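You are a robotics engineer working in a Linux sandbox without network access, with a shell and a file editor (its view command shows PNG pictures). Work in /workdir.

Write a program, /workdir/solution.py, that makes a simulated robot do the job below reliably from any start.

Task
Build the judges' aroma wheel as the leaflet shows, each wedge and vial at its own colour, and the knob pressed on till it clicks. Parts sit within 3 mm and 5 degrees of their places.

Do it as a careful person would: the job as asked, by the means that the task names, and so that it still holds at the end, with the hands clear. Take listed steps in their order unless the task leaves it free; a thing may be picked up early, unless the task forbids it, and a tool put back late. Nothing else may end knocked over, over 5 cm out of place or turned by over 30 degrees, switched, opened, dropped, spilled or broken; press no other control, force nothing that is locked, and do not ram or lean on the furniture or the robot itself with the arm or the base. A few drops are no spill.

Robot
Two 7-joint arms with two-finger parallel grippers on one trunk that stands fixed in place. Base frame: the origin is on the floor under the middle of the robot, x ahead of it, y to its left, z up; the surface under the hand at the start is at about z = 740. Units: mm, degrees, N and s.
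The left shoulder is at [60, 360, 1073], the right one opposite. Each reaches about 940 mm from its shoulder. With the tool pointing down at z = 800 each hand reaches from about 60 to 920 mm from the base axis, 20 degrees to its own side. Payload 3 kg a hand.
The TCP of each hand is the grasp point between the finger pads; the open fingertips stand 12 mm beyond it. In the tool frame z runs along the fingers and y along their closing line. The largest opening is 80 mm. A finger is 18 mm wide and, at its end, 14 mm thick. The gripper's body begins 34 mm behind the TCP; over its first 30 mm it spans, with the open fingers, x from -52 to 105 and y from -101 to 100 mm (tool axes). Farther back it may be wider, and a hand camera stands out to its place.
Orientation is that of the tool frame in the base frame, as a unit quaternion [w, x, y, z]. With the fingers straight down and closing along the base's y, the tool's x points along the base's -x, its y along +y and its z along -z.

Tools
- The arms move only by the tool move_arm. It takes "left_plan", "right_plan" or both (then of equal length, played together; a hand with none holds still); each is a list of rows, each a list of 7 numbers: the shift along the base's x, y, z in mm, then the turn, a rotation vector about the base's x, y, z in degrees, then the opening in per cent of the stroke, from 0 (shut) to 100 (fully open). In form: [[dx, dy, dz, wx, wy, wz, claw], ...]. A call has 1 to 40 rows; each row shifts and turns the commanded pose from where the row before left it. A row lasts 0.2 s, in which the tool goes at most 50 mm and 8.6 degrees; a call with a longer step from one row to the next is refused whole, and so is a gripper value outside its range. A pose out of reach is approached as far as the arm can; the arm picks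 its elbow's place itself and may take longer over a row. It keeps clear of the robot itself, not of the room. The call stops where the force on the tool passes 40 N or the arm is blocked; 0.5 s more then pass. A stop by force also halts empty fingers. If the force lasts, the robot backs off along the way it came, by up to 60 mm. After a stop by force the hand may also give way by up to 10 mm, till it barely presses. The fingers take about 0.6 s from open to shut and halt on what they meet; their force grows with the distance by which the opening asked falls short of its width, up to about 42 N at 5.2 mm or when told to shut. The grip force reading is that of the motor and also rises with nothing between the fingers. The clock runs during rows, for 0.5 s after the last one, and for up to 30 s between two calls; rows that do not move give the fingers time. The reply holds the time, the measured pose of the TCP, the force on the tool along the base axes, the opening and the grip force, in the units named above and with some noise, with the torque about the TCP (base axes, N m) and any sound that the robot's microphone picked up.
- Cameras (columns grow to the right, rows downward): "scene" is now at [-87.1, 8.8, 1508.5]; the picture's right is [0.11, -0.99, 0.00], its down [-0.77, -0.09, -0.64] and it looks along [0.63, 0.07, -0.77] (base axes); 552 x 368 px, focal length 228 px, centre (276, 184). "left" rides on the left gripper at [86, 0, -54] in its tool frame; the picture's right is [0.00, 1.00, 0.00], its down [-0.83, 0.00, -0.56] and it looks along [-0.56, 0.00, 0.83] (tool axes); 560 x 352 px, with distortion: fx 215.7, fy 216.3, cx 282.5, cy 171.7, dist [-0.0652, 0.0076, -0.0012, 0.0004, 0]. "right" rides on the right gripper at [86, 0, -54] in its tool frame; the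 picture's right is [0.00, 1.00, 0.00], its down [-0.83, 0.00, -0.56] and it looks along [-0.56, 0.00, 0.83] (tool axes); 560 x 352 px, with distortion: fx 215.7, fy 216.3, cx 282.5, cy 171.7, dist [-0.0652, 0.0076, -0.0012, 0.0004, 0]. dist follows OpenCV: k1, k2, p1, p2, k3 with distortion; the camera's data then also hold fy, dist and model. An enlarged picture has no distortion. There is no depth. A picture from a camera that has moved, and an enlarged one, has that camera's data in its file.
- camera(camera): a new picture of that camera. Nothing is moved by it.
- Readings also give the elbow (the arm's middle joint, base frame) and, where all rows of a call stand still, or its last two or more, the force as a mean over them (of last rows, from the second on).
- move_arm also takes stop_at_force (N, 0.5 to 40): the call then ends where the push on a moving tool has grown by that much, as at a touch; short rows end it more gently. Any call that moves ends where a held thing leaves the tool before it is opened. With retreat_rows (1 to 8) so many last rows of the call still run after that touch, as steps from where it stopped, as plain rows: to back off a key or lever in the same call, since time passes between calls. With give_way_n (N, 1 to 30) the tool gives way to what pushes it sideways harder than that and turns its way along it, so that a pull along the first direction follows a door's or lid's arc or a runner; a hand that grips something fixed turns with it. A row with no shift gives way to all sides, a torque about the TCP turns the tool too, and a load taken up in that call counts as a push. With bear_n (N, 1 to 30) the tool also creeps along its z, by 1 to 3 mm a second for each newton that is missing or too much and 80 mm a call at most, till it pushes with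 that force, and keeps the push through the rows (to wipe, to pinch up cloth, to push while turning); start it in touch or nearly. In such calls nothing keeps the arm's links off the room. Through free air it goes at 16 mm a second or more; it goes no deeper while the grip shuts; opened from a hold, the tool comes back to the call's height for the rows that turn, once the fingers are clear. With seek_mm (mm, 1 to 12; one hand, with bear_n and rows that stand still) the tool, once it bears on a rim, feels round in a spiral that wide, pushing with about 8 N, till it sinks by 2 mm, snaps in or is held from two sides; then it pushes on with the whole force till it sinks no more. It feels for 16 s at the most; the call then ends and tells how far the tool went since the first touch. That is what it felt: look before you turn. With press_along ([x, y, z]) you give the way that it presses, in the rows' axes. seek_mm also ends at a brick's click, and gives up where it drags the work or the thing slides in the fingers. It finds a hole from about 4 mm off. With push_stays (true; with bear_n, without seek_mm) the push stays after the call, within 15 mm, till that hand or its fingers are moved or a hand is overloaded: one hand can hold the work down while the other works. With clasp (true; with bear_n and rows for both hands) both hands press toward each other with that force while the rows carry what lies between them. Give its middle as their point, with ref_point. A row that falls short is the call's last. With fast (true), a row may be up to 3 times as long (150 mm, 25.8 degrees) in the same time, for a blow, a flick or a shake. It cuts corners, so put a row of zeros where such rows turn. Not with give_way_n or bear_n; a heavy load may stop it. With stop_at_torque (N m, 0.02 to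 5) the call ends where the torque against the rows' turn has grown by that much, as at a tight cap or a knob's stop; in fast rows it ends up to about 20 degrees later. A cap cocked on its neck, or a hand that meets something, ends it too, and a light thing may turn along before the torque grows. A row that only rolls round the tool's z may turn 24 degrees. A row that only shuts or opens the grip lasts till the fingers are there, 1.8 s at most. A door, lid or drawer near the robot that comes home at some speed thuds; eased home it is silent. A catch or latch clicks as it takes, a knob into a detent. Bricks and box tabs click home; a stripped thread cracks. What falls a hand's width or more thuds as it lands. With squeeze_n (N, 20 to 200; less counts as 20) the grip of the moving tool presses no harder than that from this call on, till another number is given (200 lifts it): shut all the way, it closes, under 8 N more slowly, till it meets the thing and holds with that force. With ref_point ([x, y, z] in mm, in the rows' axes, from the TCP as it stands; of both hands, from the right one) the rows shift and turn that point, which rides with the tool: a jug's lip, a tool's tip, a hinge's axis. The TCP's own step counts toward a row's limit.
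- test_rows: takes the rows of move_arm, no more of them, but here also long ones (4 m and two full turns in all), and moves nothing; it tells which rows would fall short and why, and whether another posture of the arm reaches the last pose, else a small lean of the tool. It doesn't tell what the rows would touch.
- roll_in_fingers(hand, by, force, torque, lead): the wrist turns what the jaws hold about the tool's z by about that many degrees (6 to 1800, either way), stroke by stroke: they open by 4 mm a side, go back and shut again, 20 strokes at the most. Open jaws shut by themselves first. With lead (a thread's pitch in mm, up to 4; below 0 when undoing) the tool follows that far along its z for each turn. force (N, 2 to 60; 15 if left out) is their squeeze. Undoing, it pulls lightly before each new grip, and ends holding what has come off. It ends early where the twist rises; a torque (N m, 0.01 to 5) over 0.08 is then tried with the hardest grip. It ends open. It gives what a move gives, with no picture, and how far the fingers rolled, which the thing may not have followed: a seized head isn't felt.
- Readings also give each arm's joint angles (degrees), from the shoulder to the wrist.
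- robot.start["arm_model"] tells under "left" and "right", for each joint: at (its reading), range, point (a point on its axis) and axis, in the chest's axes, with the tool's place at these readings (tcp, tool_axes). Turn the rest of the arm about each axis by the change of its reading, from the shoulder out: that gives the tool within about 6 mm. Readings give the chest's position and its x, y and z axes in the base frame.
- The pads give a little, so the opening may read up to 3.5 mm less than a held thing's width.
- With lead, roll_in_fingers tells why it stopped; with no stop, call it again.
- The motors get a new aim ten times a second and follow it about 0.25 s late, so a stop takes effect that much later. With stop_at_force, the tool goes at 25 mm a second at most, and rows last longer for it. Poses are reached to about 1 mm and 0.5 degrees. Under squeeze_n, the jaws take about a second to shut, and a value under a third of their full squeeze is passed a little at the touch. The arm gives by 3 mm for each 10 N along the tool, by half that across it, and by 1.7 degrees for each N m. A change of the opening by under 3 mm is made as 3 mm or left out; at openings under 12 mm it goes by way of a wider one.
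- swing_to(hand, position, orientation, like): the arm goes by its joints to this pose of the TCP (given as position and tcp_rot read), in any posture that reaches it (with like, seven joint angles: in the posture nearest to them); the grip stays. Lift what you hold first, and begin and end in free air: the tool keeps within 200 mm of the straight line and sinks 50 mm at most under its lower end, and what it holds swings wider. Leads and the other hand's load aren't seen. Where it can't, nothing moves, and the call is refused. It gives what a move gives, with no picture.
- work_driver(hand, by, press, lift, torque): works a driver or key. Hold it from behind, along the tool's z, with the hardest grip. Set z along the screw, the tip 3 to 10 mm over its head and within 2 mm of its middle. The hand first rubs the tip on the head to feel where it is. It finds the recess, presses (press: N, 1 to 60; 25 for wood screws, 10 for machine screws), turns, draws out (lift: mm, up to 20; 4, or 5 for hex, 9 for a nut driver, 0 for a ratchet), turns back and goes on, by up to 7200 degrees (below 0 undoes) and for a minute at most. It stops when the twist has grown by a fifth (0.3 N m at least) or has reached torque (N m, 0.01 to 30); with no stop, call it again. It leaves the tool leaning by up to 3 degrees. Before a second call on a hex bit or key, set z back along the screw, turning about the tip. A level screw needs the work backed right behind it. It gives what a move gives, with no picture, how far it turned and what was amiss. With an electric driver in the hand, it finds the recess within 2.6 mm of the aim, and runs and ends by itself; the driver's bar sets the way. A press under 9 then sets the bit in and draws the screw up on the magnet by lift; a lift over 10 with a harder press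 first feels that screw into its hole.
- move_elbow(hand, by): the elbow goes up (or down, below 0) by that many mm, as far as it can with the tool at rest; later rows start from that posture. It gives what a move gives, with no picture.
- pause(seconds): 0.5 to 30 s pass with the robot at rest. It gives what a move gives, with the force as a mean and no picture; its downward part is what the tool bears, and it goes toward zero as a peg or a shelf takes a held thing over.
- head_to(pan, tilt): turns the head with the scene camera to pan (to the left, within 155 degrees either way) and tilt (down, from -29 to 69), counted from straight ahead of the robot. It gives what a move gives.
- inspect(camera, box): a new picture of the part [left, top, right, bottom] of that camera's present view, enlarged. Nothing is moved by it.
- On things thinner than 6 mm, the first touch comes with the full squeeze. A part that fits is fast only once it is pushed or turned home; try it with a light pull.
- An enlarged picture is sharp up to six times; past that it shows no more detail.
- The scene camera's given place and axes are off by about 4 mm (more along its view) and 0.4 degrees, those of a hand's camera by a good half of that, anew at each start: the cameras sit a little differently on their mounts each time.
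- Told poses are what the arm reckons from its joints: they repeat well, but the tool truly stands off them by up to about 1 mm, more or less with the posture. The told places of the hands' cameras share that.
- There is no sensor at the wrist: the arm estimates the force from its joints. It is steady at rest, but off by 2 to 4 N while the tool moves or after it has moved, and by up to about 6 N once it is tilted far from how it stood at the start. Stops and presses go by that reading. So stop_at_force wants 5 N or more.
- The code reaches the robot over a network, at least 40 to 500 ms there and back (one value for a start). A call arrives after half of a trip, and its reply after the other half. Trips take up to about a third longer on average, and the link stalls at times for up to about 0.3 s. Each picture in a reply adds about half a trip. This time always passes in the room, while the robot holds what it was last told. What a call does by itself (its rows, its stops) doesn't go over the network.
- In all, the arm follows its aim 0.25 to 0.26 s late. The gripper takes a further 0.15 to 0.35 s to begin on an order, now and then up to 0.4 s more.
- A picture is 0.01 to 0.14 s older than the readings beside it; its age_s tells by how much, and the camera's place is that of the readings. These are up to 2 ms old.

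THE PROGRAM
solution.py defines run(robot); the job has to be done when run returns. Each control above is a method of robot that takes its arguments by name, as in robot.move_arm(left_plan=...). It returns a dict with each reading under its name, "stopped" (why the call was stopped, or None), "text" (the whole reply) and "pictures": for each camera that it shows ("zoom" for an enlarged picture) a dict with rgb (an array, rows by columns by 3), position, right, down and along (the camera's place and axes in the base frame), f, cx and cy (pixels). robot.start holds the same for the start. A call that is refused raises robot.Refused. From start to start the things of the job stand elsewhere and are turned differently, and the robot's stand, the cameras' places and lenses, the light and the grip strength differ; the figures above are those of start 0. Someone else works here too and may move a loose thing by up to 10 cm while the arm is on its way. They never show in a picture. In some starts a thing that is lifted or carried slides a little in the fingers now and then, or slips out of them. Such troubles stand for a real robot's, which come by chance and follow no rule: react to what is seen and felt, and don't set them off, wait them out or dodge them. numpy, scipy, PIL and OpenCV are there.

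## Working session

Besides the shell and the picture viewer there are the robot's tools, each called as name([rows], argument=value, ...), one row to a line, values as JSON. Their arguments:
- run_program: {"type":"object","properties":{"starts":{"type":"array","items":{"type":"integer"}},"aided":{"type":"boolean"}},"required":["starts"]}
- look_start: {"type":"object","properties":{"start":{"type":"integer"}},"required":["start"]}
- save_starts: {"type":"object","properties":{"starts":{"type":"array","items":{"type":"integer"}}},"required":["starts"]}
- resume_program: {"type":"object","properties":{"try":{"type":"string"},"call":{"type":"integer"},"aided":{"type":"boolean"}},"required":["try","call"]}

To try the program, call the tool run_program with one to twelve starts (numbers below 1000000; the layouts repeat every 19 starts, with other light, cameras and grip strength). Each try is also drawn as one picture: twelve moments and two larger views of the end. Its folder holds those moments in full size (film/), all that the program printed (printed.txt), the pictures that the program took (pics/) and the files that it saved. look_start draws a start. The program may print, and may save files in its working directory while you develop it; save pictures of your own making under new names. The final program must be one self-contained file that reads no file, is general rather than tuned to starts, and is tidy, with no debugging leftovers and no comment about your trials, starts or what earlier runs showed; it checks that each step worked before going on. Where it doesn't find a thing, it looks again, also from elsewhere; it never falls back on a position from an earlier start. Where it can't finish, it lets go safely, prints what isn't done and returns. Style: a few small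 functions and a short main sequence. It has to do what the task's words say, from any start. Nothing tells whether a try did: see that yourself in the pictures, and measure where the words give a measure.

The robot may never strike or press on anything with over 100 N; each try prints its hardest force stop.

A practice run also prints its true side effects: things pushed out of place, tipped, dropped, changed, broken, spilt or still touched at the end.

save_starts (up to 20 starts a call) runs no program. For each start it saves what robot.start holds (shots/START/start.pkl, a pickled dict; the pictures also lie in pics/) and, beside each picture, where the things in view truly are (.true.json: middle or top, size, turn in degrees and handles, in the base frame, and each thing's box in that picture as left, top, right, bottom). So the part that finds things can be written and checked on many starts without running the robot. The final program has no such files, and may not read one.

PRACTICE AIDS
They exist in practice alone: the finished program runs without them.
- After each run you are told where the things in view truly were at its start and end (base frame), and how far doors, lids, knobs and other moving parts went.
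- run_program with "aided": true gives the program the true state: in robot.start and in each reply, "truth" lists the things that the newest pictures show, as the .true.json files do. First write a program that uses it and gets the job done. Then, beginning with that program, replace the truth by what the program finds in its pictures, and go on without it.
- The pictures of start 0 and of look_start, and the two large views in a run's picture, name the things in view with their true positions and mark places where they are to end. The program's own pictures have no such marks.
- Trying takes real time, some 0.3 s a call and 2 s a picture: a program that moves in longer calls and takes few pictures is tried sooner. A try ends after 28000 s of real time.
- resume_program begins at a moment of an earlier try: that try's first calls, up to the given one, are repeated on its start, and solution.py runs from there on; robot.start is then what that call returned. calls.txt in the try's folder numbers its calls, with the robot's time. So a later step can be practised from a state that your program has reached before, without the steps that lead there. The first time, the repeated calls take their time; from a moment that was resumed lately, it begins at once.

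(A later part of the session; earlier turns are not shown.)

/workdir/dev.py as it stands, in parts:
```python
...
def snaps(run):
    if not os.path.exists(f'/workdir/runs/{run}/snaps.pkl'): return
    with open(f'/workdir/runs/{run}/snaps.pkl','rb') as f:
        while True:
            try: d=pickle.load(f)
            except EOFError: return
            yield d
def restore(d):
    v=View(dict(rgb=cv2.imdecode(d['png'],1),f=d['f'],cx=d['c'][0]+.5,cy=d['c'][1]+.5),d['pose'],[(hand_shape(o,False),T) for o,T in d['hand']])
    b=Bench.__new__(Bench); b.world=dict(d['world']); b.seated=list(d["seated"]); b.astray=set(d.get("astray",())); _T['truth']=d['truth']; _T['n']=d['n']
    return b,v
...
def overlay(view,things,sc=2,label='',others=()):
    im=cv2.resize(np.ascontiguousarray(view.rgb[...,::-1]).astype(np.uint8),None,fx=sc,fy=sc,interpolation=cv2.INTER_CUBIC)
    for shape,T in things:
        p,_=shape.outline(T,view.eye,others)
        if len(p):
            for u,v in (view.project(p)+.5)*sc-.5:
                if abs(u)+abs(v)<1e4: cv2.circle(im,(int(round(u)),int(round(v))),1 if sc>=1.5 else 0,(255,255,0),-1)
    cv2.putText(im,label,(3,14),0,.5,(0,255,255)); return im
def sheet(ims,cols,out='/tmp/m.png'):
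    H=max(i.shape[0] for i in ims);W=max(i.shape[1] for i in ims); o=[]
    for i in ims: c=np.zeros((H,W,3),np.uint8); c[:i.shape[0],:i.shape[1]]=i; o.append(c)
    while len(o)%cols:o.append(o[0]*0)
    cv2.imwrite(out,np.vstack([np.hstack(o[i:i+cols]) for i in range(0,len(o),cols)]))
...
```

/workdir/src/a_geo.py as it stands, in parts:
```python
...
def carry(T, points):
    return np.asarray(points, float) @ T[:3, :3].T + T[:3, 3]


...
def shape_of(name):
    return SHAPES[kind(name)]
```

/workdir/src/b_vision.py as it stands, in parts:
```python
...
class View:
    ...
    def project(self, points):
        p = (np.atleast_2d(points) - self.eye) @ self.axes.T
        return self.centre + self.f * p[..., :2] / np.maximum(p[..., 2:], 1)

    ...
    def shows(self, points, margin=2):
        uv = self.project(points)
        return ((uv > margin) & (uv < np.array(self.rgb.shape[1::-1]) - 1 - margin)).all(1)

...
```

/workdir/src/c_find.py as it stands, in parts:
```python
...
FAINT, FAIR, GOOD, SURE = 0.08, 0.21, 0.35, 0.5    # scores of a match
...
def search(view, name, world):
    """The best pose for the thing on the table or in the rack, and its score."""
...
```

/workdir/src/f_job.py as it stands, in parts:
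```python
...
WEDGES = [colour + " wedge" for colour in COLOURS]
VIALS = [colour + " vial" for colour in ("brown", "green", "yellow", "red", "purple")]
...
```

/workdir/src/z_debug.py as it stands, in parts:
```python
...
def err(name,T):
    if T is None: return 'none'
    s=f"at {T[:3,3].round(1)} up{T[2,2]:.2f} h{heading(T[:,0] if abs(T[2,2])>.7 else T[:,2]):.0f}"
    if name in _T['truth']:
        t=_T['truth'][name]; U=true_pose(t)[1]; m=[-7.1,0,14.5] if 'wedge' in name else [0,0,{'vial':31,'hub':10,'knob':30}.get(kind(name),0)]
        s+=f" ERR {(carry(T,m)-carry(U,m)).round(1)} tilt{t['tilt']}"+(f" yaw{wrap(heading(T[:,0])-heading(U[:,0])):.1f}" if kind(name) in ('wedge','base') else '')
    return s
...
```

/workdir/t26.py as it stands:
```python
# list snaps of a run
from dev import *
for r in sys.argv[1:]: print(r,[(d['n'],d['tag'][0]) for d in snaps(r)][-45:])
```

run_program(starts=[55,56,57,58,59,60,61,62,63,64], aided=true)

```text
start 55: the program ran to its end; ended at 861 s after 374 calls; force stops 0; side effects: none; picture: runs/020_start55/film.png
truly, at the start (base frame, mm): purple wedge middle [799.0, 243.0, 754.0], turned 143.0 degrees; purple aroma vial middle [441.0, -488.0, 771.0], turned 158.0 degrees; red wedge middle [743.0, -342.0, 754.0], turned -81.0 degrees; red aroma vial middle [535.0, -365.0, 771.0], turned -89.0 degrees; yellow wedge middle [593.0, 125.0, 754.0], turned -38.0 degrees; yellow aroma vial middle [720.0, -556.0, 771.0], turned 18.0 degrees; green wedge middle [646.0, 316.0, 754.0], turned 73.0 degrees; green aroma vial middle [514.0, -507.0, 771.0], turned -65.0 degrees; brown wedge middle [727.0, 81.0, 754.0], turned 86.0 degrees; brown aroma vial middle [640.0, -355.0, 771.0], turned 76.0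 degrees; brass hub middle [725.0, -459.0, 750.0], turned 94.0 degrees; centre knob middle [782.0, -600.0, 754.0], turned 57.0 degrees; aroma wheel base middle [660.0, -150.0, 769.0], turned -90.0 degrees; vial rack middle [595.0, -440.0, 751.0], turned -90.0 degrees
truly, at the end (base frame, mm): purple wedge middle [603.0, -150.0, 768.0], turned -90.0 degrees; purple aroma vial middle [596.0, -150.0, 794.0], turned -33.0 degrees; red wedge middle [642.0, -203.0, 768.0], turned -18.0 degrees; red aroma vial middle [639.0, -210.0, 794.0], turned -35.0 degrees; yellow wedge middle [705.0, -183.0, 768.0], turned 54.0 degrees; yellow aroma vial middle [712.0, -188.0, 794.0], turned -58.0 degrees; green wedge middle [706.0, -117.0, 768.0], turned 125.0 degrees; green aroma vial middle [712.0, -112.0, 794.0], turned -120.0 degrees; brown wedge middle [643.0, -97.0, 768.0], turned -162.0 degrees; brown aroma vial middle [640.0, -89.0, 794.0], turned 85.0 degrees; brass hub middle [659.0, -151.0, 773.0], turned 107.0 degrees; centre knob middle [660.0, -150.0, 813.0], turned -125.0 degrees; vial rack middle [595.0, -440.0, 751.0], turned -90.0 degrees
The aroma wheel is built.

start 56: the program ran to its end; ended at 648 s after 302 calls; force stops 0; side effects: none; picture: runs/020_start56/film.png
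truly, at the start (base frame, mm): purple wedge middle [751.0, 391.0, 754.0], turned -85.0 degrees; purple aroma vial middle [510.0, -334.0, 771.0], turned -42.0 degrees; red wedge middle [763.0, -273.0, 754.0], turned 173.0 degrees; red aroma vial middle [503.0, -77.0, 771.0], turned -165.0 degrees; yellow wedge middle [510.0, 123.0, 754.0], turned 132.0 degrees; yellow aroma vial middle [483.0, -401.0, 771.0], turned 60.0 degrees; green wedge middle [550.0, 300.0, 754.0], turned -85.0 degrees; green aroma vial middle [645.0, -340.0, 776.0], turned -90.0 degrees; brown wedge middle [744.0, 169.0, 754.0], turned -106.0 degrees; brown aroma vial middle [536.0, -168.0, 771.0], turned 76.0 degrees; brass hub middle [829.0, -400.0, 750.0], turned 136.0 degrees; centre knob middle [766.0, -474.0, 770.0], turned -75.0 degrees; aroma wheel base middle [710.0, -50.0, 769.0], turned -90.0 degrees; vial rack middle [645.0, -340.0, 751.0], turned -90.0 degrees
truly, at the end (base frame, mm): purple wedge middle [654.0, -50.0, 768.0], turned -90.0 degrees; purple aroma vial middle [647.0, -50.0, 794.0], turned 68.0 degrees; red wedge middle [692.0, -104.0, 768.0], turned -18.0 degrees; red aroma vial middle [690.0, -111.0, 794.0], turned -143.0 degrees; yellow wedge middle [756.0, -84.0, 768.0], turned 53.0 degrees; yellow aroma vial middle [762.0, -88.0, 794.0], turned -54.0 degrees; green wedge middle [756.0, -17.0, 768.0], turned 125.0 degrees; green aroma vial middle [762.0, -12.0, 794.0], turned -33.0 degrees; brown wedge middle [693.0, 3.0, 768.0], turned -162.0 degrees; brown aroma vial middle [690.0, 10.0, 794.0], turned 85.0 degrees; brass hub middle [710.0, -50.0, 773.0], turned -175.0 degrees; centre knob middle [710.0, -50.0, 813.0], turned -65.0 degrees
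The aroma wheel is built.

start 57: the program ran to its end; ended at 771 s after 315 calls; force stops 0; side effects: none; picture: runs/020_start57/film.png
truly, at the start (base frame, mm): purple wedge middle [698.0, 350.0, 754.0], turned 172.0 degrees; purple aroma vial middle [447.0, -266.0, 771.0], turned 141.0 degrees; red wedge middle [711.0, -215.0, 754.0], turned 169.0 degrees; red aroma vial middle [594.0, -168.0, 771.0], turned -119.0 degrees; yellow wedge middle [487.0, 197.0, 754.0], turned -73.0 degrees; yellow aroma vial middle [369.0, -379.0, 771.0], turned 128.0 degrees; green wedge middle [368.0, 404.0, 754.0], turned 27.0 degrees; green aroma vial middle [613.0, -317.0, 771.0], turned -135.0 degrees; brown wedge middle [647.0, 207.0, 754.0], turned -119.0 degrees; brown aroma vial middle [607.0, -248.0, 771.0], turned -43.0 degrees; brass hub middle [694.0, -340.0, 750.0], turned -102.0 degrees; centre knob middle [716.0, -549.0, 754.0], turned 95.0 degrees; vial rack middle [545.0, -290.0, 751.0], turned -90.0 degrees; aroma wheel base middle [610.0, 0.0, 769.0], turned -90.0 degrees; leaflet middle [905.0, -75.0, 873.0], turned -94.0 degrees
truly, at the end (base frame, mm): purple wedge middle [554.0, 0.0, 768.0], turned -90.0 degrees; purple aroma vial middle [547.0, 0.0, 794.0], turned -68.0 degrees; red wedge middle [592.0, -54.0, 768.0], turned -18.0 degrees; red aroma vial middle [591.0, -60.0, 794.0], turned -15.0 degrees; yellow wedge middle [656.0, -33.0, 768.0], turned 54.0 degrees; yellow aroma vial middle [662.0, -37.0, 794.0], turned 90.0 degrees; green wedge middle [656.0, 34.0, 768.0], turned 126.0 degrees; green aroma vial middle [662.0, 38.0, 794.0], turned -118.0 degrees; brown wedge middle [593.0, 53.0, 768.0], turned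 -162.0 degrees; brown aroma vial middle [591.0, 61.0, 794.0], turned -33.0 degrees; brass hub middle [610.0, 1.0, 773.0], turned -50.0 degrees; centre knob middle [610.0, 0.0, 813.0], turned -15.0 degrees
The aroma wheel is built.

start 58: the program ran to its end; ended at 501 s after 184 calls; force stops 0; side effects: none; picture: runs/020_start58/film.png
truly, at the start (base frame, mm): purple wedge middle [838.0, 326.0, 754.0], turned 124.0 degrees; purple aroma vial middle [570.0, -407.0, 771.0], turned 129.0 degrees; red wedge middle [795.0, -313.0, 754.0], turned 69.0 degrees; red aroma vial middle [458.0, -131.0, 771.0], turned -20.0 degrees; yellow wedge middle [512.0, 68.0, 754.0], turned 19.0 degrees; yellow aroma vial middle [723.0, -504.0, 771.0], turned 141.0 degrees; green wedge middle [518.0, 303.0, 754.0], turned 4.0 degrees; green aroma vial middle [611.0, -339.0, 771.0], turned 126.0 degrees; brown wedge middle [738.0, 174.0, 754.0], turned 178.0 degrees; brown aroma vial middle [572.0, -229.0, 771.0], turned -144.0 degrees; brass hub middle [438.0, -290.0, 750.0], turned -165.0 degrees; centre knob middle [812.0, -467.0, 754.0], turned -74.0 degrees; aroma wheel base middle [710.0, -50.0, 769.0], turned -90.0 degrees; vial rack middle [645.0, -340.0, 751.0], turned -90.0 degrees
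truly, at the end (base frame, mm): purple wedge middle [654.0, -50.0, 768.0], turned -90.0 degrees; purple aroma vial middle [570.0, -407.0, 771.0], turned 129.0 degrees; red wedge middle [692.0, -104.0, 768.0], turned -18.0 degrees; red aroma vial middle [458.0, -131.0, 771.0], turned -20.0 degrees; yellow wedge middle [756.0, -84.0, 768.0], turned 54.0 degrees; yellow aroma vial middle [723.0, -504.0, 771.0], turned 141.0 degrees; green wedge middle [756.0, -17.0, 768.0], turned 126.0 degrees; green aroma vial middle [611.0, -339.0, 771.0], turned 126.0 degrees; brown wedge middle [693.0, 3.0, 768.0], turned -162.0 degrees; brown aroma vial middle [572.0, -229.0, 771.0], turned -144.0 degrees; brass hub middle [710.0, -51.0, 773.0], turned -117.0 degrees; centre knob middle [498.0, 127.0, 755.0], turned -89.0 degrees
Stopped: the knob would not go into its place. Not done: knob, brown vial, green vial, yellow vial, red vial, purple vial.

start 59: the program ran to its end; ended at 531 s after 271 calls; force stops 0; side effects: none; picture: runs/020_start59/film.png
truly, at the start (base frame, mm): purple wedge middle [850.0, 288.0, 754.0], turned 179.0 degrees; purple aroma vial middle [702.0, -441.0, 771.0], turned -71.0 degrees; red wedge middle [747.0, -337.0, 754.0], turned 159.0 degrees; red aroma vial middle [458.0, -254.0, 771.0], turned -177.0 degrees; yellow wedge middle [583.0, 83.0, 754.0], turned 90.0 degrees; yellow aroma vial middle [524.0, -514.0, 771.0], turned 124.0 degrees; green wedge middle [538.0, 230.0, 754.0], turned 70.0 degrees; green aroma vial middle [496.0, -408.0, 771.0], turned 174.0 degrees; brown wedge middle [717.0, 99.0, 754.0], turned 114.0 degrees; brown aroma vial middle [522.0, -311.0, 771.0], turned 3.0 degrees; brass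 hub middle [722.0, -551.0, 750.0], turned 6.0 degrees; centre knob middle [875.0, -394.0, 754.0], turned -131.0 degrees; vial rack middle [595.0, -390.0, 751.0], turned -90.0 degrees; aroma wheel base middle [660.0, -100.0, 769.0], turned -90.0 degrees
truly, at the end (base frame, mm): purple wedge middle [604.0, -100.0, 768.0], turned -90.0 degrees; purple aroma vial middle [597.0, -100.0, 794.0], turned -15.0 degrees; red wedge middle [642.0, -154.0, 768.0], turned -18.0 degrees; red aroma vial middle [640.0, -160.0, 794.0], turned -133.0 degrees; yellow wedge middle [706.0, -133.0, 768.0], turned 54.0 degrees; yellow aroma vial middle [711.0, -137.0, 794.0], turned 69.0 degrees; green wedge middle [706.0, -66.0, 768.0], turned 126.0 degrees; green aroma vial middle [712.0, -62.0, 794.0], turned 151.0 degrees; brown wedge middle [643.0, -47.0, 768.0], turned -162.0 degrees; brown aroma vial middle [640.0, -40.0, 794.0], turned 5.0 degrees; brass hub middle [660.0, -100.0, 773.0], turned 106.0 degrees; centre knob middle [660.0, -100.0, 813.0], turned -121.0 degrees; vial rack middle [595.0, -390.0, 751.0], turned -90.0 degrees
The aroma wheel is built.

start 60: the program ran to its end; ended at 564 s after 291 calls; force stops 0; side effects: none; picture: runs/020_start60/film.png
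truly, at the start (base frame, mm): purple wedge middle [686.0, 362.0, 754.0], turned -74.0 degrees; purple aroma vial middle [587.0, -357.0, 771.0], turned -88.0 degrees; red wedge middle [751.0, -247.0, 754.0], turned -106.0 degrees; red aroma vial middle [516.0, -231.0, 771.0], turned -118.0 degrees; yellow wedge middle [556.0, 161.0, 754.0], turned -157.0 degrees; yellow aroma vial middle [502.0, -386.0, 771.0], turned 78.0 degrees; green wedge middle [469.0, 333.0, 754.0], turned -141.0 degrees; green aroma vial middle [463.0, -247.0, 771.0], turned 55.0 degrees; brown wedge middle [741.0, 189.0, 754.0], turned 2.0 degrees; brown aroma vial middle [620.0, -254.0, 771.0], turned -19.0 degrees; brass hub middle [790.0, -431.0, 750.0], turned 50.0 degrees; centre knob middle [700.0, -386.0, 754.0], turned -117.0 degrees; vial rack middle [429.0, -224.0, 751.0], turned -104.0 degrees; aroma wheel base middle [610.0, -50.0, 769.0], turned -90.0 degrees
truly, at the end (base frame, mm): purple wedge middle [554.0, -50.0, 768.0], turned -90.0 degrees; purple aroma vial middle [548.0, -51.0, 794.0], turned -69.0 degrees; red wedge middle [593.0, -103.0, 768.0], turned -18.0 degrees; red aroma vial middle [591.0, -111.0, 794.0], turned -171.0 degrees; yellow wedge middle [656.0, -84.0, 768.0], turned 54.0 degrees; yellow aroma vial middle [662.0, -88.0, 794.0], turned 22.0 degrees; green wedge middle [656.0, -17.0, 768.0], turned 126.0 degrees; green aroma vial middle [662.0, -13.0, 794.0], turned 30.0 degrees; brown wedge middle [593.0, 3.0, 768.0], turned -162.0 degrees; brown aroma vial middle [591.0, 10.0, 794.0], turned -10.0 degrees; brass hub middle [611.0, -50.0, 773.0], turned 115.0 degrees; centre knob middle [610.0, -50.0, 813.0], turned -137.0 degrees
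The aroma wheel is built.

start 61: the program ran to its end; ended at 949 s after 325 calls; force stops 0; side effects: none; picture: runs/020_start61/film.png
truly, at the start (base frame, mm): purple wedge middle [843.0, 217.0, 754.0], turned -74.0 degrees; purple aroma vial middle [481.0, -509.0, 771.0], turned 155.0 degrees; red wedge middle [698.0, -428.0, 754.0], turned 124.0 degrees; red aroma vial middle [387.0, -322.0, 771.0], turned -176.0 degrees; yellow wedge middle [542.0, 71.0, 754.0], turned -172.0 degrees; yellow aroma vial middle [555.0, -657.0, 771.0], turned 131.0 degrees; green wedge middle [678.0, 220.0, 754.0], turned 153.0 degrees; green aroma vial middle [478.0, -423.0, 771.0], turned -149.0 degrees; brown wedge middle [708.0, 66.0, 754.0], turned 21.0 degrees; brown aroma vial middle [471.0, -320.0, 771.0], turned 156.0 degrees; brass hub middle [368.0, -184.0, 750.0], turned -118.0 degrees; centre knob middle [698.0, -637.0, 754.0], turned -146.0 degrees; vial rack middle [545.0, -440.0, 751.0], turned -90.0 degrees; aroma wheel base middle [610.0, -150.0, 769.0], turned -90.0 degrees; leaflet middle [892.0, -230.0, 873.0], turned -91.0 degrees
truly, at the end (base frame, mm): purple wedge middle [554.0, -150.0, 768.0], turned -90.0 degrees; purple aroma vial middle [481.0, -509.0, 771.0], turned 155.0 degrees; red wedge middle [593.0, -203.0, 768.0], turned -18.0 degrees; red aroma vial middle [401.0, -357.0, 751.0], turned -159.0 degrees; yellow wedge middle [656.0, -183.0, 768.0], turned 54.0 degrees; yellow aroma vial middle [555.0, -657.0, 771.0], turned 131.0 degrees; green wedge middle [656.0, -117.0, 768.0], turned 126.0 degrees; green aroma vial middle [427.0, -333.0, 751.0], turned -148.0 degrees; brown wedge middle [593.0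, -97.0, 768.0], turned -162.0 degrees; brown aroma vial middle [592.0, -90.0, 794.0], turned -144.0 degrees; brass hub middle [610.0, -150.0, 773.0], turned -70.0 degrees; centre knob middle [610.0, -150.0, 813.0], turned -117.0 degrees; vial rack middle [545.0, -440.0, 751.0], turned -90.0 degrees
Stopped: the green vial would not go into its place. Not done: green vial, yellow vial, red vial, purple vial.

start 62: the program ran to its end; ended at 737 s after 319 calls; force stops 0; side effects: none; picture: runs/020_start62/film.png
truly, at the start (base frame, mm): purple wedge middle [682.0, 301.0, 754.0], turned -110.0 degrees; purple aroma vial middle [545.0, -492.0, 776.0], turned -90.0 degrees; red wedge middle [675.0, -378.0, 754.0], turned -105.0 degrees; red aroma vial middle [418.0, -186.0, 771.0], turned -118.0 degrees; yellow wedge middle [450.0, 35.0, 754.0], turned -178.0 degrees; yellow aroma vial middle [629.0, -518.0, 771.0], turned 131.0 degrees; green wedge middle [396.0, 185.0, 754.0], turned -17.0 degrees; green aroma vial middle [413.0, -339.0, 771.0], turned 116.0 degrees; brown wedge middle [612.0, 134.0, 754.0], turned 157.0 degrees; brown aroma vial middle [467.0, -412.0, 771.0], turned 140.0 degrees; brass hub middle [392.0, -561.0, 750.0], turned 19.0 degrees; centre knob middle [705.0, -606.0, 754.0], turned 143.0 degrees; aroma wheel base middle [610.0, -150.0, 769.0], turned -90.0 degrees; leaflet middle [861.0, -256.0, 873.0], turned -88.0 degrees; vial rack middle [545.0, -440.0, 751.0], turned -90.0 degrees
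truly, at the end (base frame, mm): purple wedge middle [554.0, -150.0, 768.0], turned -90.0 degrees; purple aroma vial middle [545.0, -492.0, 776.0], turned -90.0 degrees; red wedge middle [592.0, -204.0, 768.0], turned -17.0 degrees; red aroma vial middle [418.0, -186.0, 771.0], turned -118.0 degrees; yellow wedge middle [656.0, -183.0, 768.0], turned 54.0 degrees; yellow aroma vial middle [738.0, -366.0, 751.0], turned -52.0 degrees; green wedge middle [656.0, -116.0, 768.0], turned 126.0 degrees; green aroma vial middle [662.0, -111.0, 794.0], turned 114.0 degrees; brown wedge middle [593.0, -97.0, 768.0], turned -162.0 degrees; brown aroma vial middle [591.0, -90.0, 794.0], turned -151.0 degrees; brass hub middle [610.0, -149.0, 773.0], turned 85.0 degrees; centre knob middle [610.0, -150.0, 813.0], turned -136.0 degrees; vial rack middle [545.0, -440.0, 751.0], turned -90.0 degrees
Stopped: the yellow vial would not go into its place. Not done: yellow vial, red vial, purple vial.

start 63: the program ran to its end; ended at 538 s after 197 calls; force stops 0; side effects: none; picture: runs/020_start63/film.png
truly, at the start (base frame, mm): purple wedge middle [840.0, 359.0, 754.0], turned 163.0 degrees; purple aroma vial middle [780.0, -480.0, 771.0], turned -8.0 degrees; red wedge middle [852.0, -343.0, 754.0], turned 83.0 degrees; red aroma vial middle [750.0, -317.0, 771.0], turned -57.0 degrees; yellow wedge middle [672.0, 171.0, 754.0], turned -179.0 degrees; yellow aroma vial middle [769.0, -436.0, 771.0], turned 167.0 degrees; green wedge middle [647.0, 306.0, 754.0], turned -64.0 degrees; green aroma vial middle [744.0, -366.0, 771.0], turned 46.0 degrees; brown wedge middle [858.0, 138.0, 754.0], turned -33.0 degrees; brown aroma vial middle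 [583.0, -355.0, 771.0], turned -155.0 degrees; brass hub middle [865.0, -468.0, 750.0], turned 54.0 degrees; centre knob middle [794.0, -569.0, 754.0], turned -128.0 degrees; aroma wheel base middle [760.0, -100.0, 769.0], turned -90.0 degrees; vial rack middle [695.0, -390.0, 751.0], turned -90.0 degrees
truly, at the end (base frame, mm): purple wedge middle [704.0, -100.0, 768.0], turned -90.0 degrees; purple aroma vial middle [780.0, -480.0, 771.0], turned -8.0 degrees; red wedge middle [743.0, -154.0, 768.0], turned -18.0 degrees; red aroma vial middle [750.0, -317.0, 771.0], turned -57.0 degrees; yellow wedge middle [805.0, -133.0, 768.0], turned 54.0 degrees; yellow aroma vial middle [769.0, -436.0, 771.0], turned 167.0 degrees; green wedge middle [806.0, -67.0, 768.0], turned 126.0 degrees; green aroma vial middle [744.0, -366.0, 771.0], turned 46.0 degrees; brown wedge middle [742.0, -47.0, 768.0], turned -162.0 degrees; brown aroma vial middle [583.0, -355.0, 771.0], turned -155.0 degrees; brass hub middle [759.0, -100.0, 773.0], turned 22.0 degrees; centre knob middle [610.0, 81.0, 770.0], turned -73.0 degrees
Stopped: the knob would not go into its place. Not done: knob, brown vial, green vial, yellow vial, red vial, purple vial.

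start 64: the program ran to its end; ended at 604 s after 231 calls; force stops 0; side effects: wheel brown vial on the floor; picture: runs/020_start64/film.png
truly, at the start (base frame, mm): purple wedge middle [784.0, 394.0, 754.0], turned 79.0 degrees; purple aroma vial middle [537.0, -230.0, 771.0], turned -35.0 degrees; red wedge middle [863.0, -290.0, 754.0], turned -175.0 degrees; red aroma vial middle [673.0, -196.0, 776.0], turned -69.0 degrees; yellow wedge middle [505.0, 166.0, 754.0], turned -148.0 degrees; yellow aroma vial middle [554.0, -329.0, 771.0], turned 84.0 degrees; green wedge middle [423.0, 332.0, 754.0], turned 39.0 degrees; green aroma vial middle [710.0, -293.0, 776.0], turned -69.0 degrees; brown wedge middle [700.0, 243.0, 754.0], turned 27.0 degrees; brown aroma vial middle [691.0, -244.0, 776.0], turned -69.0 degrees; brass hub middle [600.0, -230.0, 750.0], turned 89.0 degrees; centre knob middle [556.0, -505.0, 754.0], turned -102.0 degrees; vial rack middle [710.0, -293.0, 751.0], turned -69.0 degrees; aroma wheel base middle [710.0, 0.0, 769.0], turned -90.0 degrees
truly, at the end (base frame, mm): purple wedge middle [653.0, 0.0, 768.0], turned -90.0 degrees; purple aroma vial middle [537.0, -230.0, 771.0], turned -35.0 degrees; red wedge middle [693.0, -54.0, 768.0], turned -18.0 degrees; red aroma vial middle [672.0, -196.0, 776.0], turned -69.0 degrees; yellow wedge middle [756.0, -34.0, 768.0], turned 53.0 degrees; yellow aroma vial middle [554.0, -329.0, 771.0], turned 84.0 degrees; green wedge middle [756.0, 33.0, 768.0], turned 126.0 degrees; green aroma vial middle [710.0, -293.0, 776.0], turned -69.0 degrees; brown wedge middle [693.0, 53.0, 768.0], turned -162.0 degrees; brass hub middle [710.0, 0.0, 773.0], turned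 130.0 degrees; centre knob middle [710.0, 0.0, 813.0], turned -114.0 degrees
Stopped: the brown vial is not to be found. Not done: brown vial, green vial, yellow vial, red vial, purple vial.
```

```bash
cd /workdir; for s in 55 56 57 59 60; do echo == $s; grep -a "SABOT\|MOVED.*\(vial\|knob\)\|ROOM\|MISSED\|RETRY\|held thing left" runs/020_start$s/log.txt | grep -av "MOVED leaflet" | sed 's/F\[.*stopped/ stopped/' | cut -c1-125 | head -24; done
```

```text
== 55
[80 174s 193r]   move left 21 {} [705.8  29.5 838.3]  stopped in row 8 (left hand): the held thing left the tool; the command
[134 301s 338r]   move right 4 {'stop_at_force': 10} [ 449.3 -632.7  849. ]  stopped in row 1 (right hand): the held thing le
[134 301s 338r] RETRY knob
[135 302s 339r] SABOTAGE knob [ 442.5 -635.6  863.2] [-217.7 -485.   122.8]
[147 314s 439r] ROOM knob
[152 344s 549r] ROOM knob
[160 397s 622r] SABOTAGE green vial [ 495.7 -421.7  866.1] [-164.5 -271.1  125.7]
[171 406s 736r] ROOM knob
[235 576s 982r]   move right 16 {} [ 498.5 -416.9  911.3]  stopped in row 5 (right hand): the held thing left the tool; the c
[280 672s 1142r] SABOTAGE red vial [ 540.8 -357.7  865.9] [-120.3 -206.9  125. ]
[347 814s 1295r] SABOTAGE purple vial [ 440.3 -489.1  865.9] [-220.1 -339.   125.1]
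== 56
[144 280s 295r] SABOTAGE green vial [ 672.5 -265.7  902.4] [ -38.8 -216.1  161.6]
[213 448s 605r] SABOTAGE yellow vial [ 715.  -140.2  880.7] [  4.  -90.6 139.6]
[254 557s 854r]   move right 4 {} [ 688.6 -110.9  881. ]  stopped in row 4 (right hand): the held thing left the tool; the co
[266 581s 901r] SABOTAGE red vial [ 690.5 -111.   865.9] [-20.6 -61.9 124.5]
== 57
[125 274s 273r] SABOTAGE knob [ 646.5 -172.8  880. ] [  36.3 -172.4  139.8]
[137 288s 375r] ROOM knob
[142 318s 496r] ROOM knob
[171 462s 810r]   move right 4 {'stop_at_force': 10} [ 331.4 -138.1  783.1]  stopped in row 4 (right hand): the held thing le
[171 462s 810r] RETRY knob
[182 474s 909r] ROOM knob
[286 715s 1157r] SABOTAGE purple vial [ 477.5 -183.1  871.7] [-132.7 -183.3  131.4]
== 59
[64 132s 159r] MISSED green wedge
[168 332s 374r] SABOTAGE brown vial [ 561.4 -220.   873.4] [ -98.3 -121.3  133.1]
[244 475s 584r] SABOTAGE purple vial [ 636.3 -231.2  891.3] [ -23.3 -132.7  151.2]
== 60
[169 322s 362r] SABOTAGE yellow vial [ 510.8 -369.5  866.4] [ -99.7 -317.4  127.1]
[180 331s 457r] ROOM yellow vial
[246 485s 650r] SABOTAGE red vial [ 524.5 -214.9  868.7] [ -85.8 -163.7  129. ]
```

```bash
cd /workdir && for s in 58 61 62 63 64; do echo == $s; awk '/SABOT/{f=1} f' runs/020_start$s/log.txt | grep -a "SABOT\|MOVED.*\(vial\|knob\)\|ROOM\|MISSED\|RETRY\|held thing left\|REACH\|DONE" | sed 's/F\[.*stopped/ stopped/' | cut -c1-125 | uniq -f3 | head -22; done
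```

```text
== 58
[124 244s 256r] SABOTAGE knob [ 740.4 -154.7  883.2] [  30.4 -103.5  142.2]
[137 258s 369r] ROOM knob
== 61
[161 313s 328r] SABOTAGE brown vial [ 505.7 -252.6  872.9] [-103.8 -102.5  132.9]
[190 374s 472r] DONE brown vial
[198 388s 486r] SABOTAGE green vial [ 552.8 -297.7  908.6] [ -57.4 -147.9  169. ]
[209 398s 597r] ROOM green vial
[217 442s 644r] SABOTAGE red vial [ 385.5 -322.2  857.4] [-224.7 -172.4  117.8]
[232 490s 810r] ROOM green vial
== 62
[136 274s 302r] SABOTAGE knob [ 671.5 -620.2  828.9] [  61.  -471.2   88.5]
[190 376s 460r] DONE knob
[198 391s 476r] SABOTAGE brown vial [ 474.8 -393.4  868.6] [-135.8 -244.7  128.5]
[223 439s 574r] DONE brown vial
[231 454s 591r] SABOTAGE green vial [ 559.6 -205.8  909.6] [-50.6 -56.2 169.6]
[259 525s 786r] DONE green vial
[267 541s 802r] SABOTAGE yellow vial [ 650.6 -304.   876.2] [  39.7 -155.1  136.2]
[279 551s 877r] ROOM yellow vial
== 63
[128 258s 289r] SABOTAGE knob [ 756.6 -558.1  829.5] [  -3.5 -458.8   89.1]
[139 268s 392r] ROOM knob
== 64
[115 233s 232r] SABOTAGE knob [ 559.8 -485.7  795.8] [-150.3 -485.2   54.7]
[155 313s 361r] DONE knob
[163 328s 381r] SABOTAGE brown vial [691.6 -38.  910.3] [-18.2 -37.9 169.2]
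[171 339s 389r] MOVED brown vial [369.0, -290.0, 751.0] 90 -> [103.0, -291.0, 11.0] 90
[197 463s 788r] ROOM brown vial
```

```bash
cd /workdir && f(){ awk -v a=$2 -v b=$3 '{n=substr($1,2)+0} n>=a&&n<=b' runs/020_start$1/log.txt | grep -av "  move \|  stay\|  elbow\|   near\|\] base" | grep -a "$4" | cut -c1-150; }; echo 58; f 58 124 150 knob; echo 63; f 63 128 160 "knob"; echo 62; f 62 267 290 "yellow vial"; echo 61; f 61 198 240 "green vial\|red vial"
```

```text
58
[124 244s 256r] SABOTAGE knob [ 740.4 -154.7  883.2] [  30.4 -103.5  142.2]
[126 247s 258r] LOST knob
[130 250s 262r] check knob 0.01 [ 0.9  2.3 -0.   0.2  0.2 -0. ] at [709.4 -53.5 784.9] up1.00 h180 ERR [-33.7 135.7  59.9] tilt88
[130 250s 262r] HUNT knob
[137 258s 367r] find knob 0.35 at [ 646.2 -206.1  763.2] up0.10 h-99 ERR [-101.7  -46.6   11.3] tilt88
[137 258s 369r] ROOM knob
[142 289s 494r] find knob 0.38 at [ 645. -206.  763.] up0.11 h-99 ERR [-102.5  -46.5   11.5] tilt88
[142 289s 495r] ROOM knob
[147 321s 614r] find knob 0.36 at [ 645.9 -206.1  763.1] up0.11 h-99 ERR [-101.9  -46.5   11.3] tilt88
[147 321s 615r] ROOM knob
63
[128 258s 289r] SABOTAGE knob [ 756.6 -558.1  829.5] [  -3.5 -458.8   89.1]
[130 261s 290r] LOST knob
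[133 264s 292r] HUNT knob
[139 268s 390r] find knob 0.34 at [ 672.8 -502.9  783.2] up-0.57 h90 ERR [-36.2 122.7  11.1] tilt88
[139 268s 392r] ROOM knob
[144 298s 507r] find knob 0.35 at [ 672.4 -502.9  783.2] up-0.57 h90 ERR [-36.5 122.8  11.1] tilt88
[144 298s 508r] ROOM knob
[149 328s 627r] find knob 0.35 at [ 672.8 -502.9  783.2] up-0.57 h90 ERR [-36.2 122.8  11.1] tilt88
[149 328s 629r] ROOM knob
[154 359s 736r] find knob 0.36 at [ 673.  -502.9  783.2] up-0.57 h90 ERR [-36.  122.8  11.1] tilt88
[154 359s 737r] ROOM knob
[159 389s 818r] find knob 0.35 at [ 672.8 -502.9  783.2] up-0.57 h90 ERR [-36.2 122.8  11.1] tilt88
[159 389s 819r] ROOM knob
62
[267 541s 802r] SABOTAGE yellow vial [ 650.6 -304.   876.2] [  39.7 -155.1  136.2]
[269 543s 804r] LOST yellow vial
[273 547s 810r] check yellow vial 0.01 [ 1.3  3.5  0.   0.1  0.  -0. ] at [ 665.5 -185.6  763. ] up1.00 h-37 ERR [-72.5 180.4  43. ] tilt90
[273 547s 810r] HUNT yellow vial
[279 551s 876r] find yellow vial 0.29 at [ 730.2 -136.6  743.5] up0.57 h-146 ERR [-28.9 215.1  10. ] tilt90
[279 551s 877r] ROOM yellow vial
[284 576s 961r] find yellow vial 0.28 at [ 688.1 -146.6  770.9] up0.06 h-97 ERR [-53.5 188.7  21.7] tilt90
[284 576s 962r] ROOM yellow vial
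[289 601s 1036r] find yellow vial 0.30 at [ 730.6 -137.6  743.3] up0.57 h-147 ERR [-28.7 214.5  10. ] tilt90
[289 601s 1037r] ROOM yellow vial
61
[198 388s 486r] SABOTAGE green vial [ 552.8 -297.7  908.6] [ -57.4 -147.9  169. ]
[200 391s 488r] LOST green vial
[203 394s 491r] HUNT green vial
[209 398s 523r] find red vial 0.44 at [ 385.6 -320.5  740. ] up1.00 h2 ERR [-1.4  1.5  0. ] tilt0
[209 398s 596r] find green vial 0.36 at [ 434.3 -353.5  762.1] up0.02 h122 ERR [-9.1  5.8 11.6] tilt90
[209 398s 597r] ROOM green vial
[209 398s 601r] plan green vial left cost 14.59 tip 80 to [ 325.2 -355.8  750.6] 0.01
[209 398s 603r] plan red vial right cost 1.10 tip 10 to [460.2 150.2 740. ] 1.00
[212 428s 634r] update red vial 0.42 at [ 386.2 -322.3  740. ] up1.00 h2 ERR [-0.8 -0.3  0. ] tilt0
[212 428s 635r] plan red vial right cost 1.04 tip 10 to [460.2 150.2 740. ] 1.00
[217 442s 644r] SABOTAGE red vial [ 385.5 -322.2  857.4] [-224.7 -172.4  117.8]
[219 445s 646r] LOST red vial
[228 451s 713r] find green vial 0.37 at [ 422.8 -326.7  751.1] up0.63 h138 ERR [-22.3  22.2  19.6] tilt90
[228 451s 756r] find red vial 0.34 at [ 380.4 -320.4  764.3] up-0.03 h-68 ERR [-9.1  7.8 12.5] tilt90
[228 451s 757r] plan green vial left cost 9.60 tip 40 to [400.2 -29.8 740. ] 1.00
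[232 490s 809r] update green vial 0.27 at [ 442.1 -359.5  750.8] up0.01 h121 ERR [-1.   0.  -0.1] tilt90
[232 490s 810r] ROOM green vial
[232 490s 813r] plan green vial left cost 14.51 tip 80 to [ 325.2 -355.8  750.6] 0.01
[232 490s 814r] plan red vial right cost 11.88 tip 80 to [325.2 116.1 750.6] 0.01
[238 515s 850r] update red vial 0.28 at [ 388.4 -327.5  750.8] up0.01 h-68 ERR [-1.1  0.6 -0.1] tilt90
```

```bash
cd /workdir && python t26.py 020_start58 020_start63 020_start62 020_start61 020_start55 020_start57| cut -c1-620
```

```text
020_start58 [(11, 'f'), (11, 'f'), (14, 'u'), (21, 'p'), (26, 'c'), (30, 'u'), (36, 'p'), (41, 'c'), (44, 'u'), (50, 'p'), (55, 'c'), (59, 'u'), (66, 'p'), (71, 'c'), (74, 'u'), (80, 'p'), (85, 'c'), (90, 'u'), (97, 'p'), (102, 'c'), (105, 'u'), (112, 'p'), (119, 'u'), (127, 'l'), (130, 'c'), (137, 'f'), (137, 'f'), (142, 'f'), (142, 'f'), (147, 'f'), (147, 'f'), (152, 'f'), (152, 'f'), (157, 'f'), (157, 'f'), (162, 'f'), (162, 'f'), (167, 'f'), (167, 'f'), (170, 'u'), (173, 'u'), (179, 'p')]
020_start63 [(11, 'f'), (11, 'f'), (14, 'u'), (21, 'p'), (26, 'c'), (31, 'u'), (37, 'p'), (42, 'c'), (45, 'u'), (52, 'p'), (57, 'c'), (62, 'u'), (69, 'p'), (77, 'u'), (83, 'p'), (88, 'c'), (93, 'u'), (100, 'p'), (105, 'c'), (109, 'u'), (115, 'p'), (120, 'c'), (123, 'u'), (131, 'l'), (139, 'f'), (139, 'f'), (144, 'f'), (144, 'f'), (149, 'f'), (149, 'f'), (154, 'f'), (154, 'f'), (159, 'f'), (159, 'f'), (164, 'f'), (164, 'f'), (169, 'f'), (169, 'f'), (172, 'u'), (178, 'p'), (185, 'u'), (192, 'p')]
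020_start62 [(139, 'l'), (147, 'f'), (147, 'f'), (150, 'u'), (156, 'p'), (163, 'u'), (170, 'p'), (177, 'u'), (183, 'p'), (190, 'c'), (193, 'u'), (201, 'l'), (209, 'f'), (209, 'f'), (212, 'u'), (218, 'p'), (223, 'c'), (226, 'u'), (234, 'l'), (242, 'f'), (242, 'f'), (246, 'u'), (254, 'p'), (259, 'c'), (262, 'u'), (270, 'l'), (273, 'c'), (279, 'f'), (279, 'f'), (284, 'f'), (284, 'f'), (289, 'f'), (289, 'f'), (294, 'f'), (294, 'f'), (299, 'f'), (299, 'f'), (304, 'f'), (304, 'f'), (309, 'f'), (309, 'f'), (314, 'f'), (314, 'f'), (319, 'f'), (319, 'f')]
020_start61 [(132, 'p'), (139, 'u'), (145, 'p'), (151, 'c'), (155, 'u'), (164, 'l'), (173, 'f'), (173, 'f'), (177, 'u'), (185, 'p'), (190, 'c'), (193, 'u'), (201, 'l'), (209, 'f'), (209, 'f'), (212, 'u'), (220, 'l'), (228, 'f'), (228, 'f'), (232, 'u'), (238, 'u'), (244, 'f'), (244, 'f'), (248, 'u'), (254, 'f'), (254, 'f'), (258, 'u'), (265, 'f'), (265, 'f'), (269, 'u'), (275, 'u'), (281, 'f'), (281, 'f'), (285, 'u'), (291, 'u'), (296, 'u'), (303, 'f'), (303, 'f'), (307, 'u'), (313, 'f'), (313, 'f'), (316, 'u'), (319, 'u'), (325, 'f'), (325, 'f')]
020_start55 [(152, 'f'), (152, 'f'), (155, 'u'), (163, 'l'), (171, 'f'), (171, 'f'), (176, 'f'), (176, 'f'), (179, 'u'), (183, 'u'), (190, 'p'), (198, 'u'), (206, 'p'), (212, 'c'), (216, 'u'), (222, 'p'), (227, 'c'), (230, 'u'), (236, 'l'), (244, 'f'), (244, 'f'), (247, 'u'), (253, 'p'), (258, 'c'), (261, 'u'), (267, 'p'), (272, 'c'), (275, 'u'), (283, 'l'), (291, 'f'), (291, 'f'), (294, 'u'), (300, 'p'), (310, 'u'), (317, 'p'), (326, 'u'), (334, 'p'), (339, 'c'), (342, 'u'), (350, 'l'), (358, 'f'), (358, 'f'), (361, 'u'), (368, 'p'), (373, 'c')]
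020_start57 [(103, 'c'), (106, 'u'), (113, 'p'), (120, 'u'), (128, 'l'), (137, 'f'), (137, 'f'), (142, 'f'), (142, 'f'), (147, 'f'), (147, 'f'), (150, 'u'), (153, 'u'), (159, 'u'), (163, 'u'), (170, 'p'), (174, 'l'), (182, 'f'), (182, 'f'), (187, 'f'), (187, 'f'), (191, 'u'), (198, 'p'), (207, 'u'), (215, 'p'), (221, 'c'), (224, 'u'), (231, 'p'), (236, 'c'), (239, 'u'), (245, 'p'), (250, 'c'), (253, 'u'), (259, 'p'), (264, 'c'), (267, 'u'), (273, 'p'), (278, 'c'), (281, 'u'), (289, 'l'), (297, 'f'), (297, 'f'), (301, 'u'), (309, 'p'), (314, 'c')]
```

```bash
cd /workdir && cat > t30.py <<'E'
# search + piled on given snaps, with the truth; crops centred on truth and on result
from dev import *
sys.modules['dev'].note=lambda *a:None
ims=[]
for a in sys.argv[1:]:
    r,n,name=a.split(':')
    for d in snaps(r):
        if d['n']==int(n):
            b,v=restore(d); b.world.pop(name,0)
            for o in sorted((*WEDGES,'rack',*VIALS,'hub','knob')):
                if o not in b.world and o!=name:
                    s,T=search(v,o,b.world)
                    if s>FAIR: b.world[o]=T
            t=d['truth'][name]; c=np.array(t['centre'])
            if not v.shows(c).all(): continue
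            res=[]
            for f in (search,search_piled):
                t0=time.time(); sc,T=f(v,name,b.world); print(a,f.__name__,round(sc,2),err(name,T),'%.1fs'%(time.time()-t0)); res.append((f.__name__,sc,T))
            for lab,sc,T in [('truth',0,None)]+res:
                if T is None and lab!='truth': continue
                im=overlay(v,[] if T is None else [(shape_of(name),T)],2.5,a)
                cc=(v.project(c if T is None else carry(T,shape_of(name).middle))[0]*2.5).astype(int).clip(120,np.array(im.shape[1::-1])-120)
                im=im[cc[1]-120:cc[1]+120,cc[0]-120:cc[0]+120].copy(); cv2.putText(im,f'{r[9:]}:{n} {lab[-6:]} {sc:.2f}',(3,14),0,.5,(0,0,255)); ims.append(im)
sheet(ims,6)
E
python t30.py 020_start58:137:knob 020_start63:139:knob "020_start62:279:yellow vial" "020_start61:209:green vial" 020_start55:147:knob 020_start57:137:knob 020_start57:182:knob "020_start60:180:yellow vial"
```

```text
020_start58:137:knob search 0.28 at [ 736.5 -160.7  753.4] up0.03 h-78 ERR [-0.3 -1.  -0.7] tilt88 1.0s
020_start58:137:knob search_piled 0.36 at [ 646.1 -206.1  763.3] up0.10 h-99 ERR [-101.8  -46.6   11.3] tilt88 5.8s
020_start63:139:knob search 0.28 at [ 690.4 -619.6  753.4] up0.03 h48 ERR [ 1.3  3.8 -0.7] tilt88 0.9s
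020_start63:139:knob search_piled 0.34 at [ 672.8 -502.9  783.2] up-0.57 h90 ERR [-36.2 122.7  11.1] tilt88 5.8s
020_start62:279:yellow vial search 0.25 at [ 718.3 -386.8  750.8] up0.01 h39 ERR [ 4.5 -1.5 -0. ] tilt90 1.0s
020_start62:279:yellow vial search_piled 0.29 at [ 730.2 -136.6  743.5] up0.57 h-146 ERR [-28.9 215.1  10. ] tilt90 5.4s
020_start61:209:green vial search 0.28 at [ 442.3 -358.9  750.8] up0.01 h122 ERR [-1.   0.4 -0. ] tilt90 0.8s
020_start61:209:green vial search_piled 0.36 at [ 434.3 -353.5  762.1] up0.02 h122 ERR [-9.1  5.8 11.6] tilt90 5.7s
020_start55:147:knob search 0.14 at [ 333.3 -683.   753.4] up0.03 h-170 ERR [-3.3  3.  -0.7] tilt88 1.0s
020_start55:147:knob search_piled 0.31 at [ 555.5 -534.5  806.6] up-0.61 h90 ERR [248.6 180.4  33.4] tilt88 6.0s
020_start57:137:knob search 0.24 at [ 806.1 -155.8  753.4] up0.03 h-173 ERR [ 0.3  1.7 -6.7] tilt105 1.0s
020_start57:137:knob search_piled 0.36 at [ 526.2 -406.7  781. ] up-0.49 h90 ERR [-249.8 -219.5    5.4] tilt105 6.2s
020_start57:182:knob search 0.34 at [363.5 -90.7 753.4] up0.03 h-119 ERR [-0.1 -0.8 -0.7] tilt88 1.0s
020_start57:182:knob search_piled 0.35 at [ 520.2 -401.   791.9] up-0.49 h90 ERR [ 171.1 -258.9   22.3] tilt88 5.9s
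020_start60:180:yellow vial search 0.28 at [ 508.5 -368.6  750.8] up0.01 h64 ERR [-1.9  2.3 -0. ] tilt90 1.0s
020_start60:180:yellow vial search_piled 0.27 at [702.2 -46.5 763.3] up0.59 h-149 ERR [156.7 283.6  30.6] tilt90 6.2s
```

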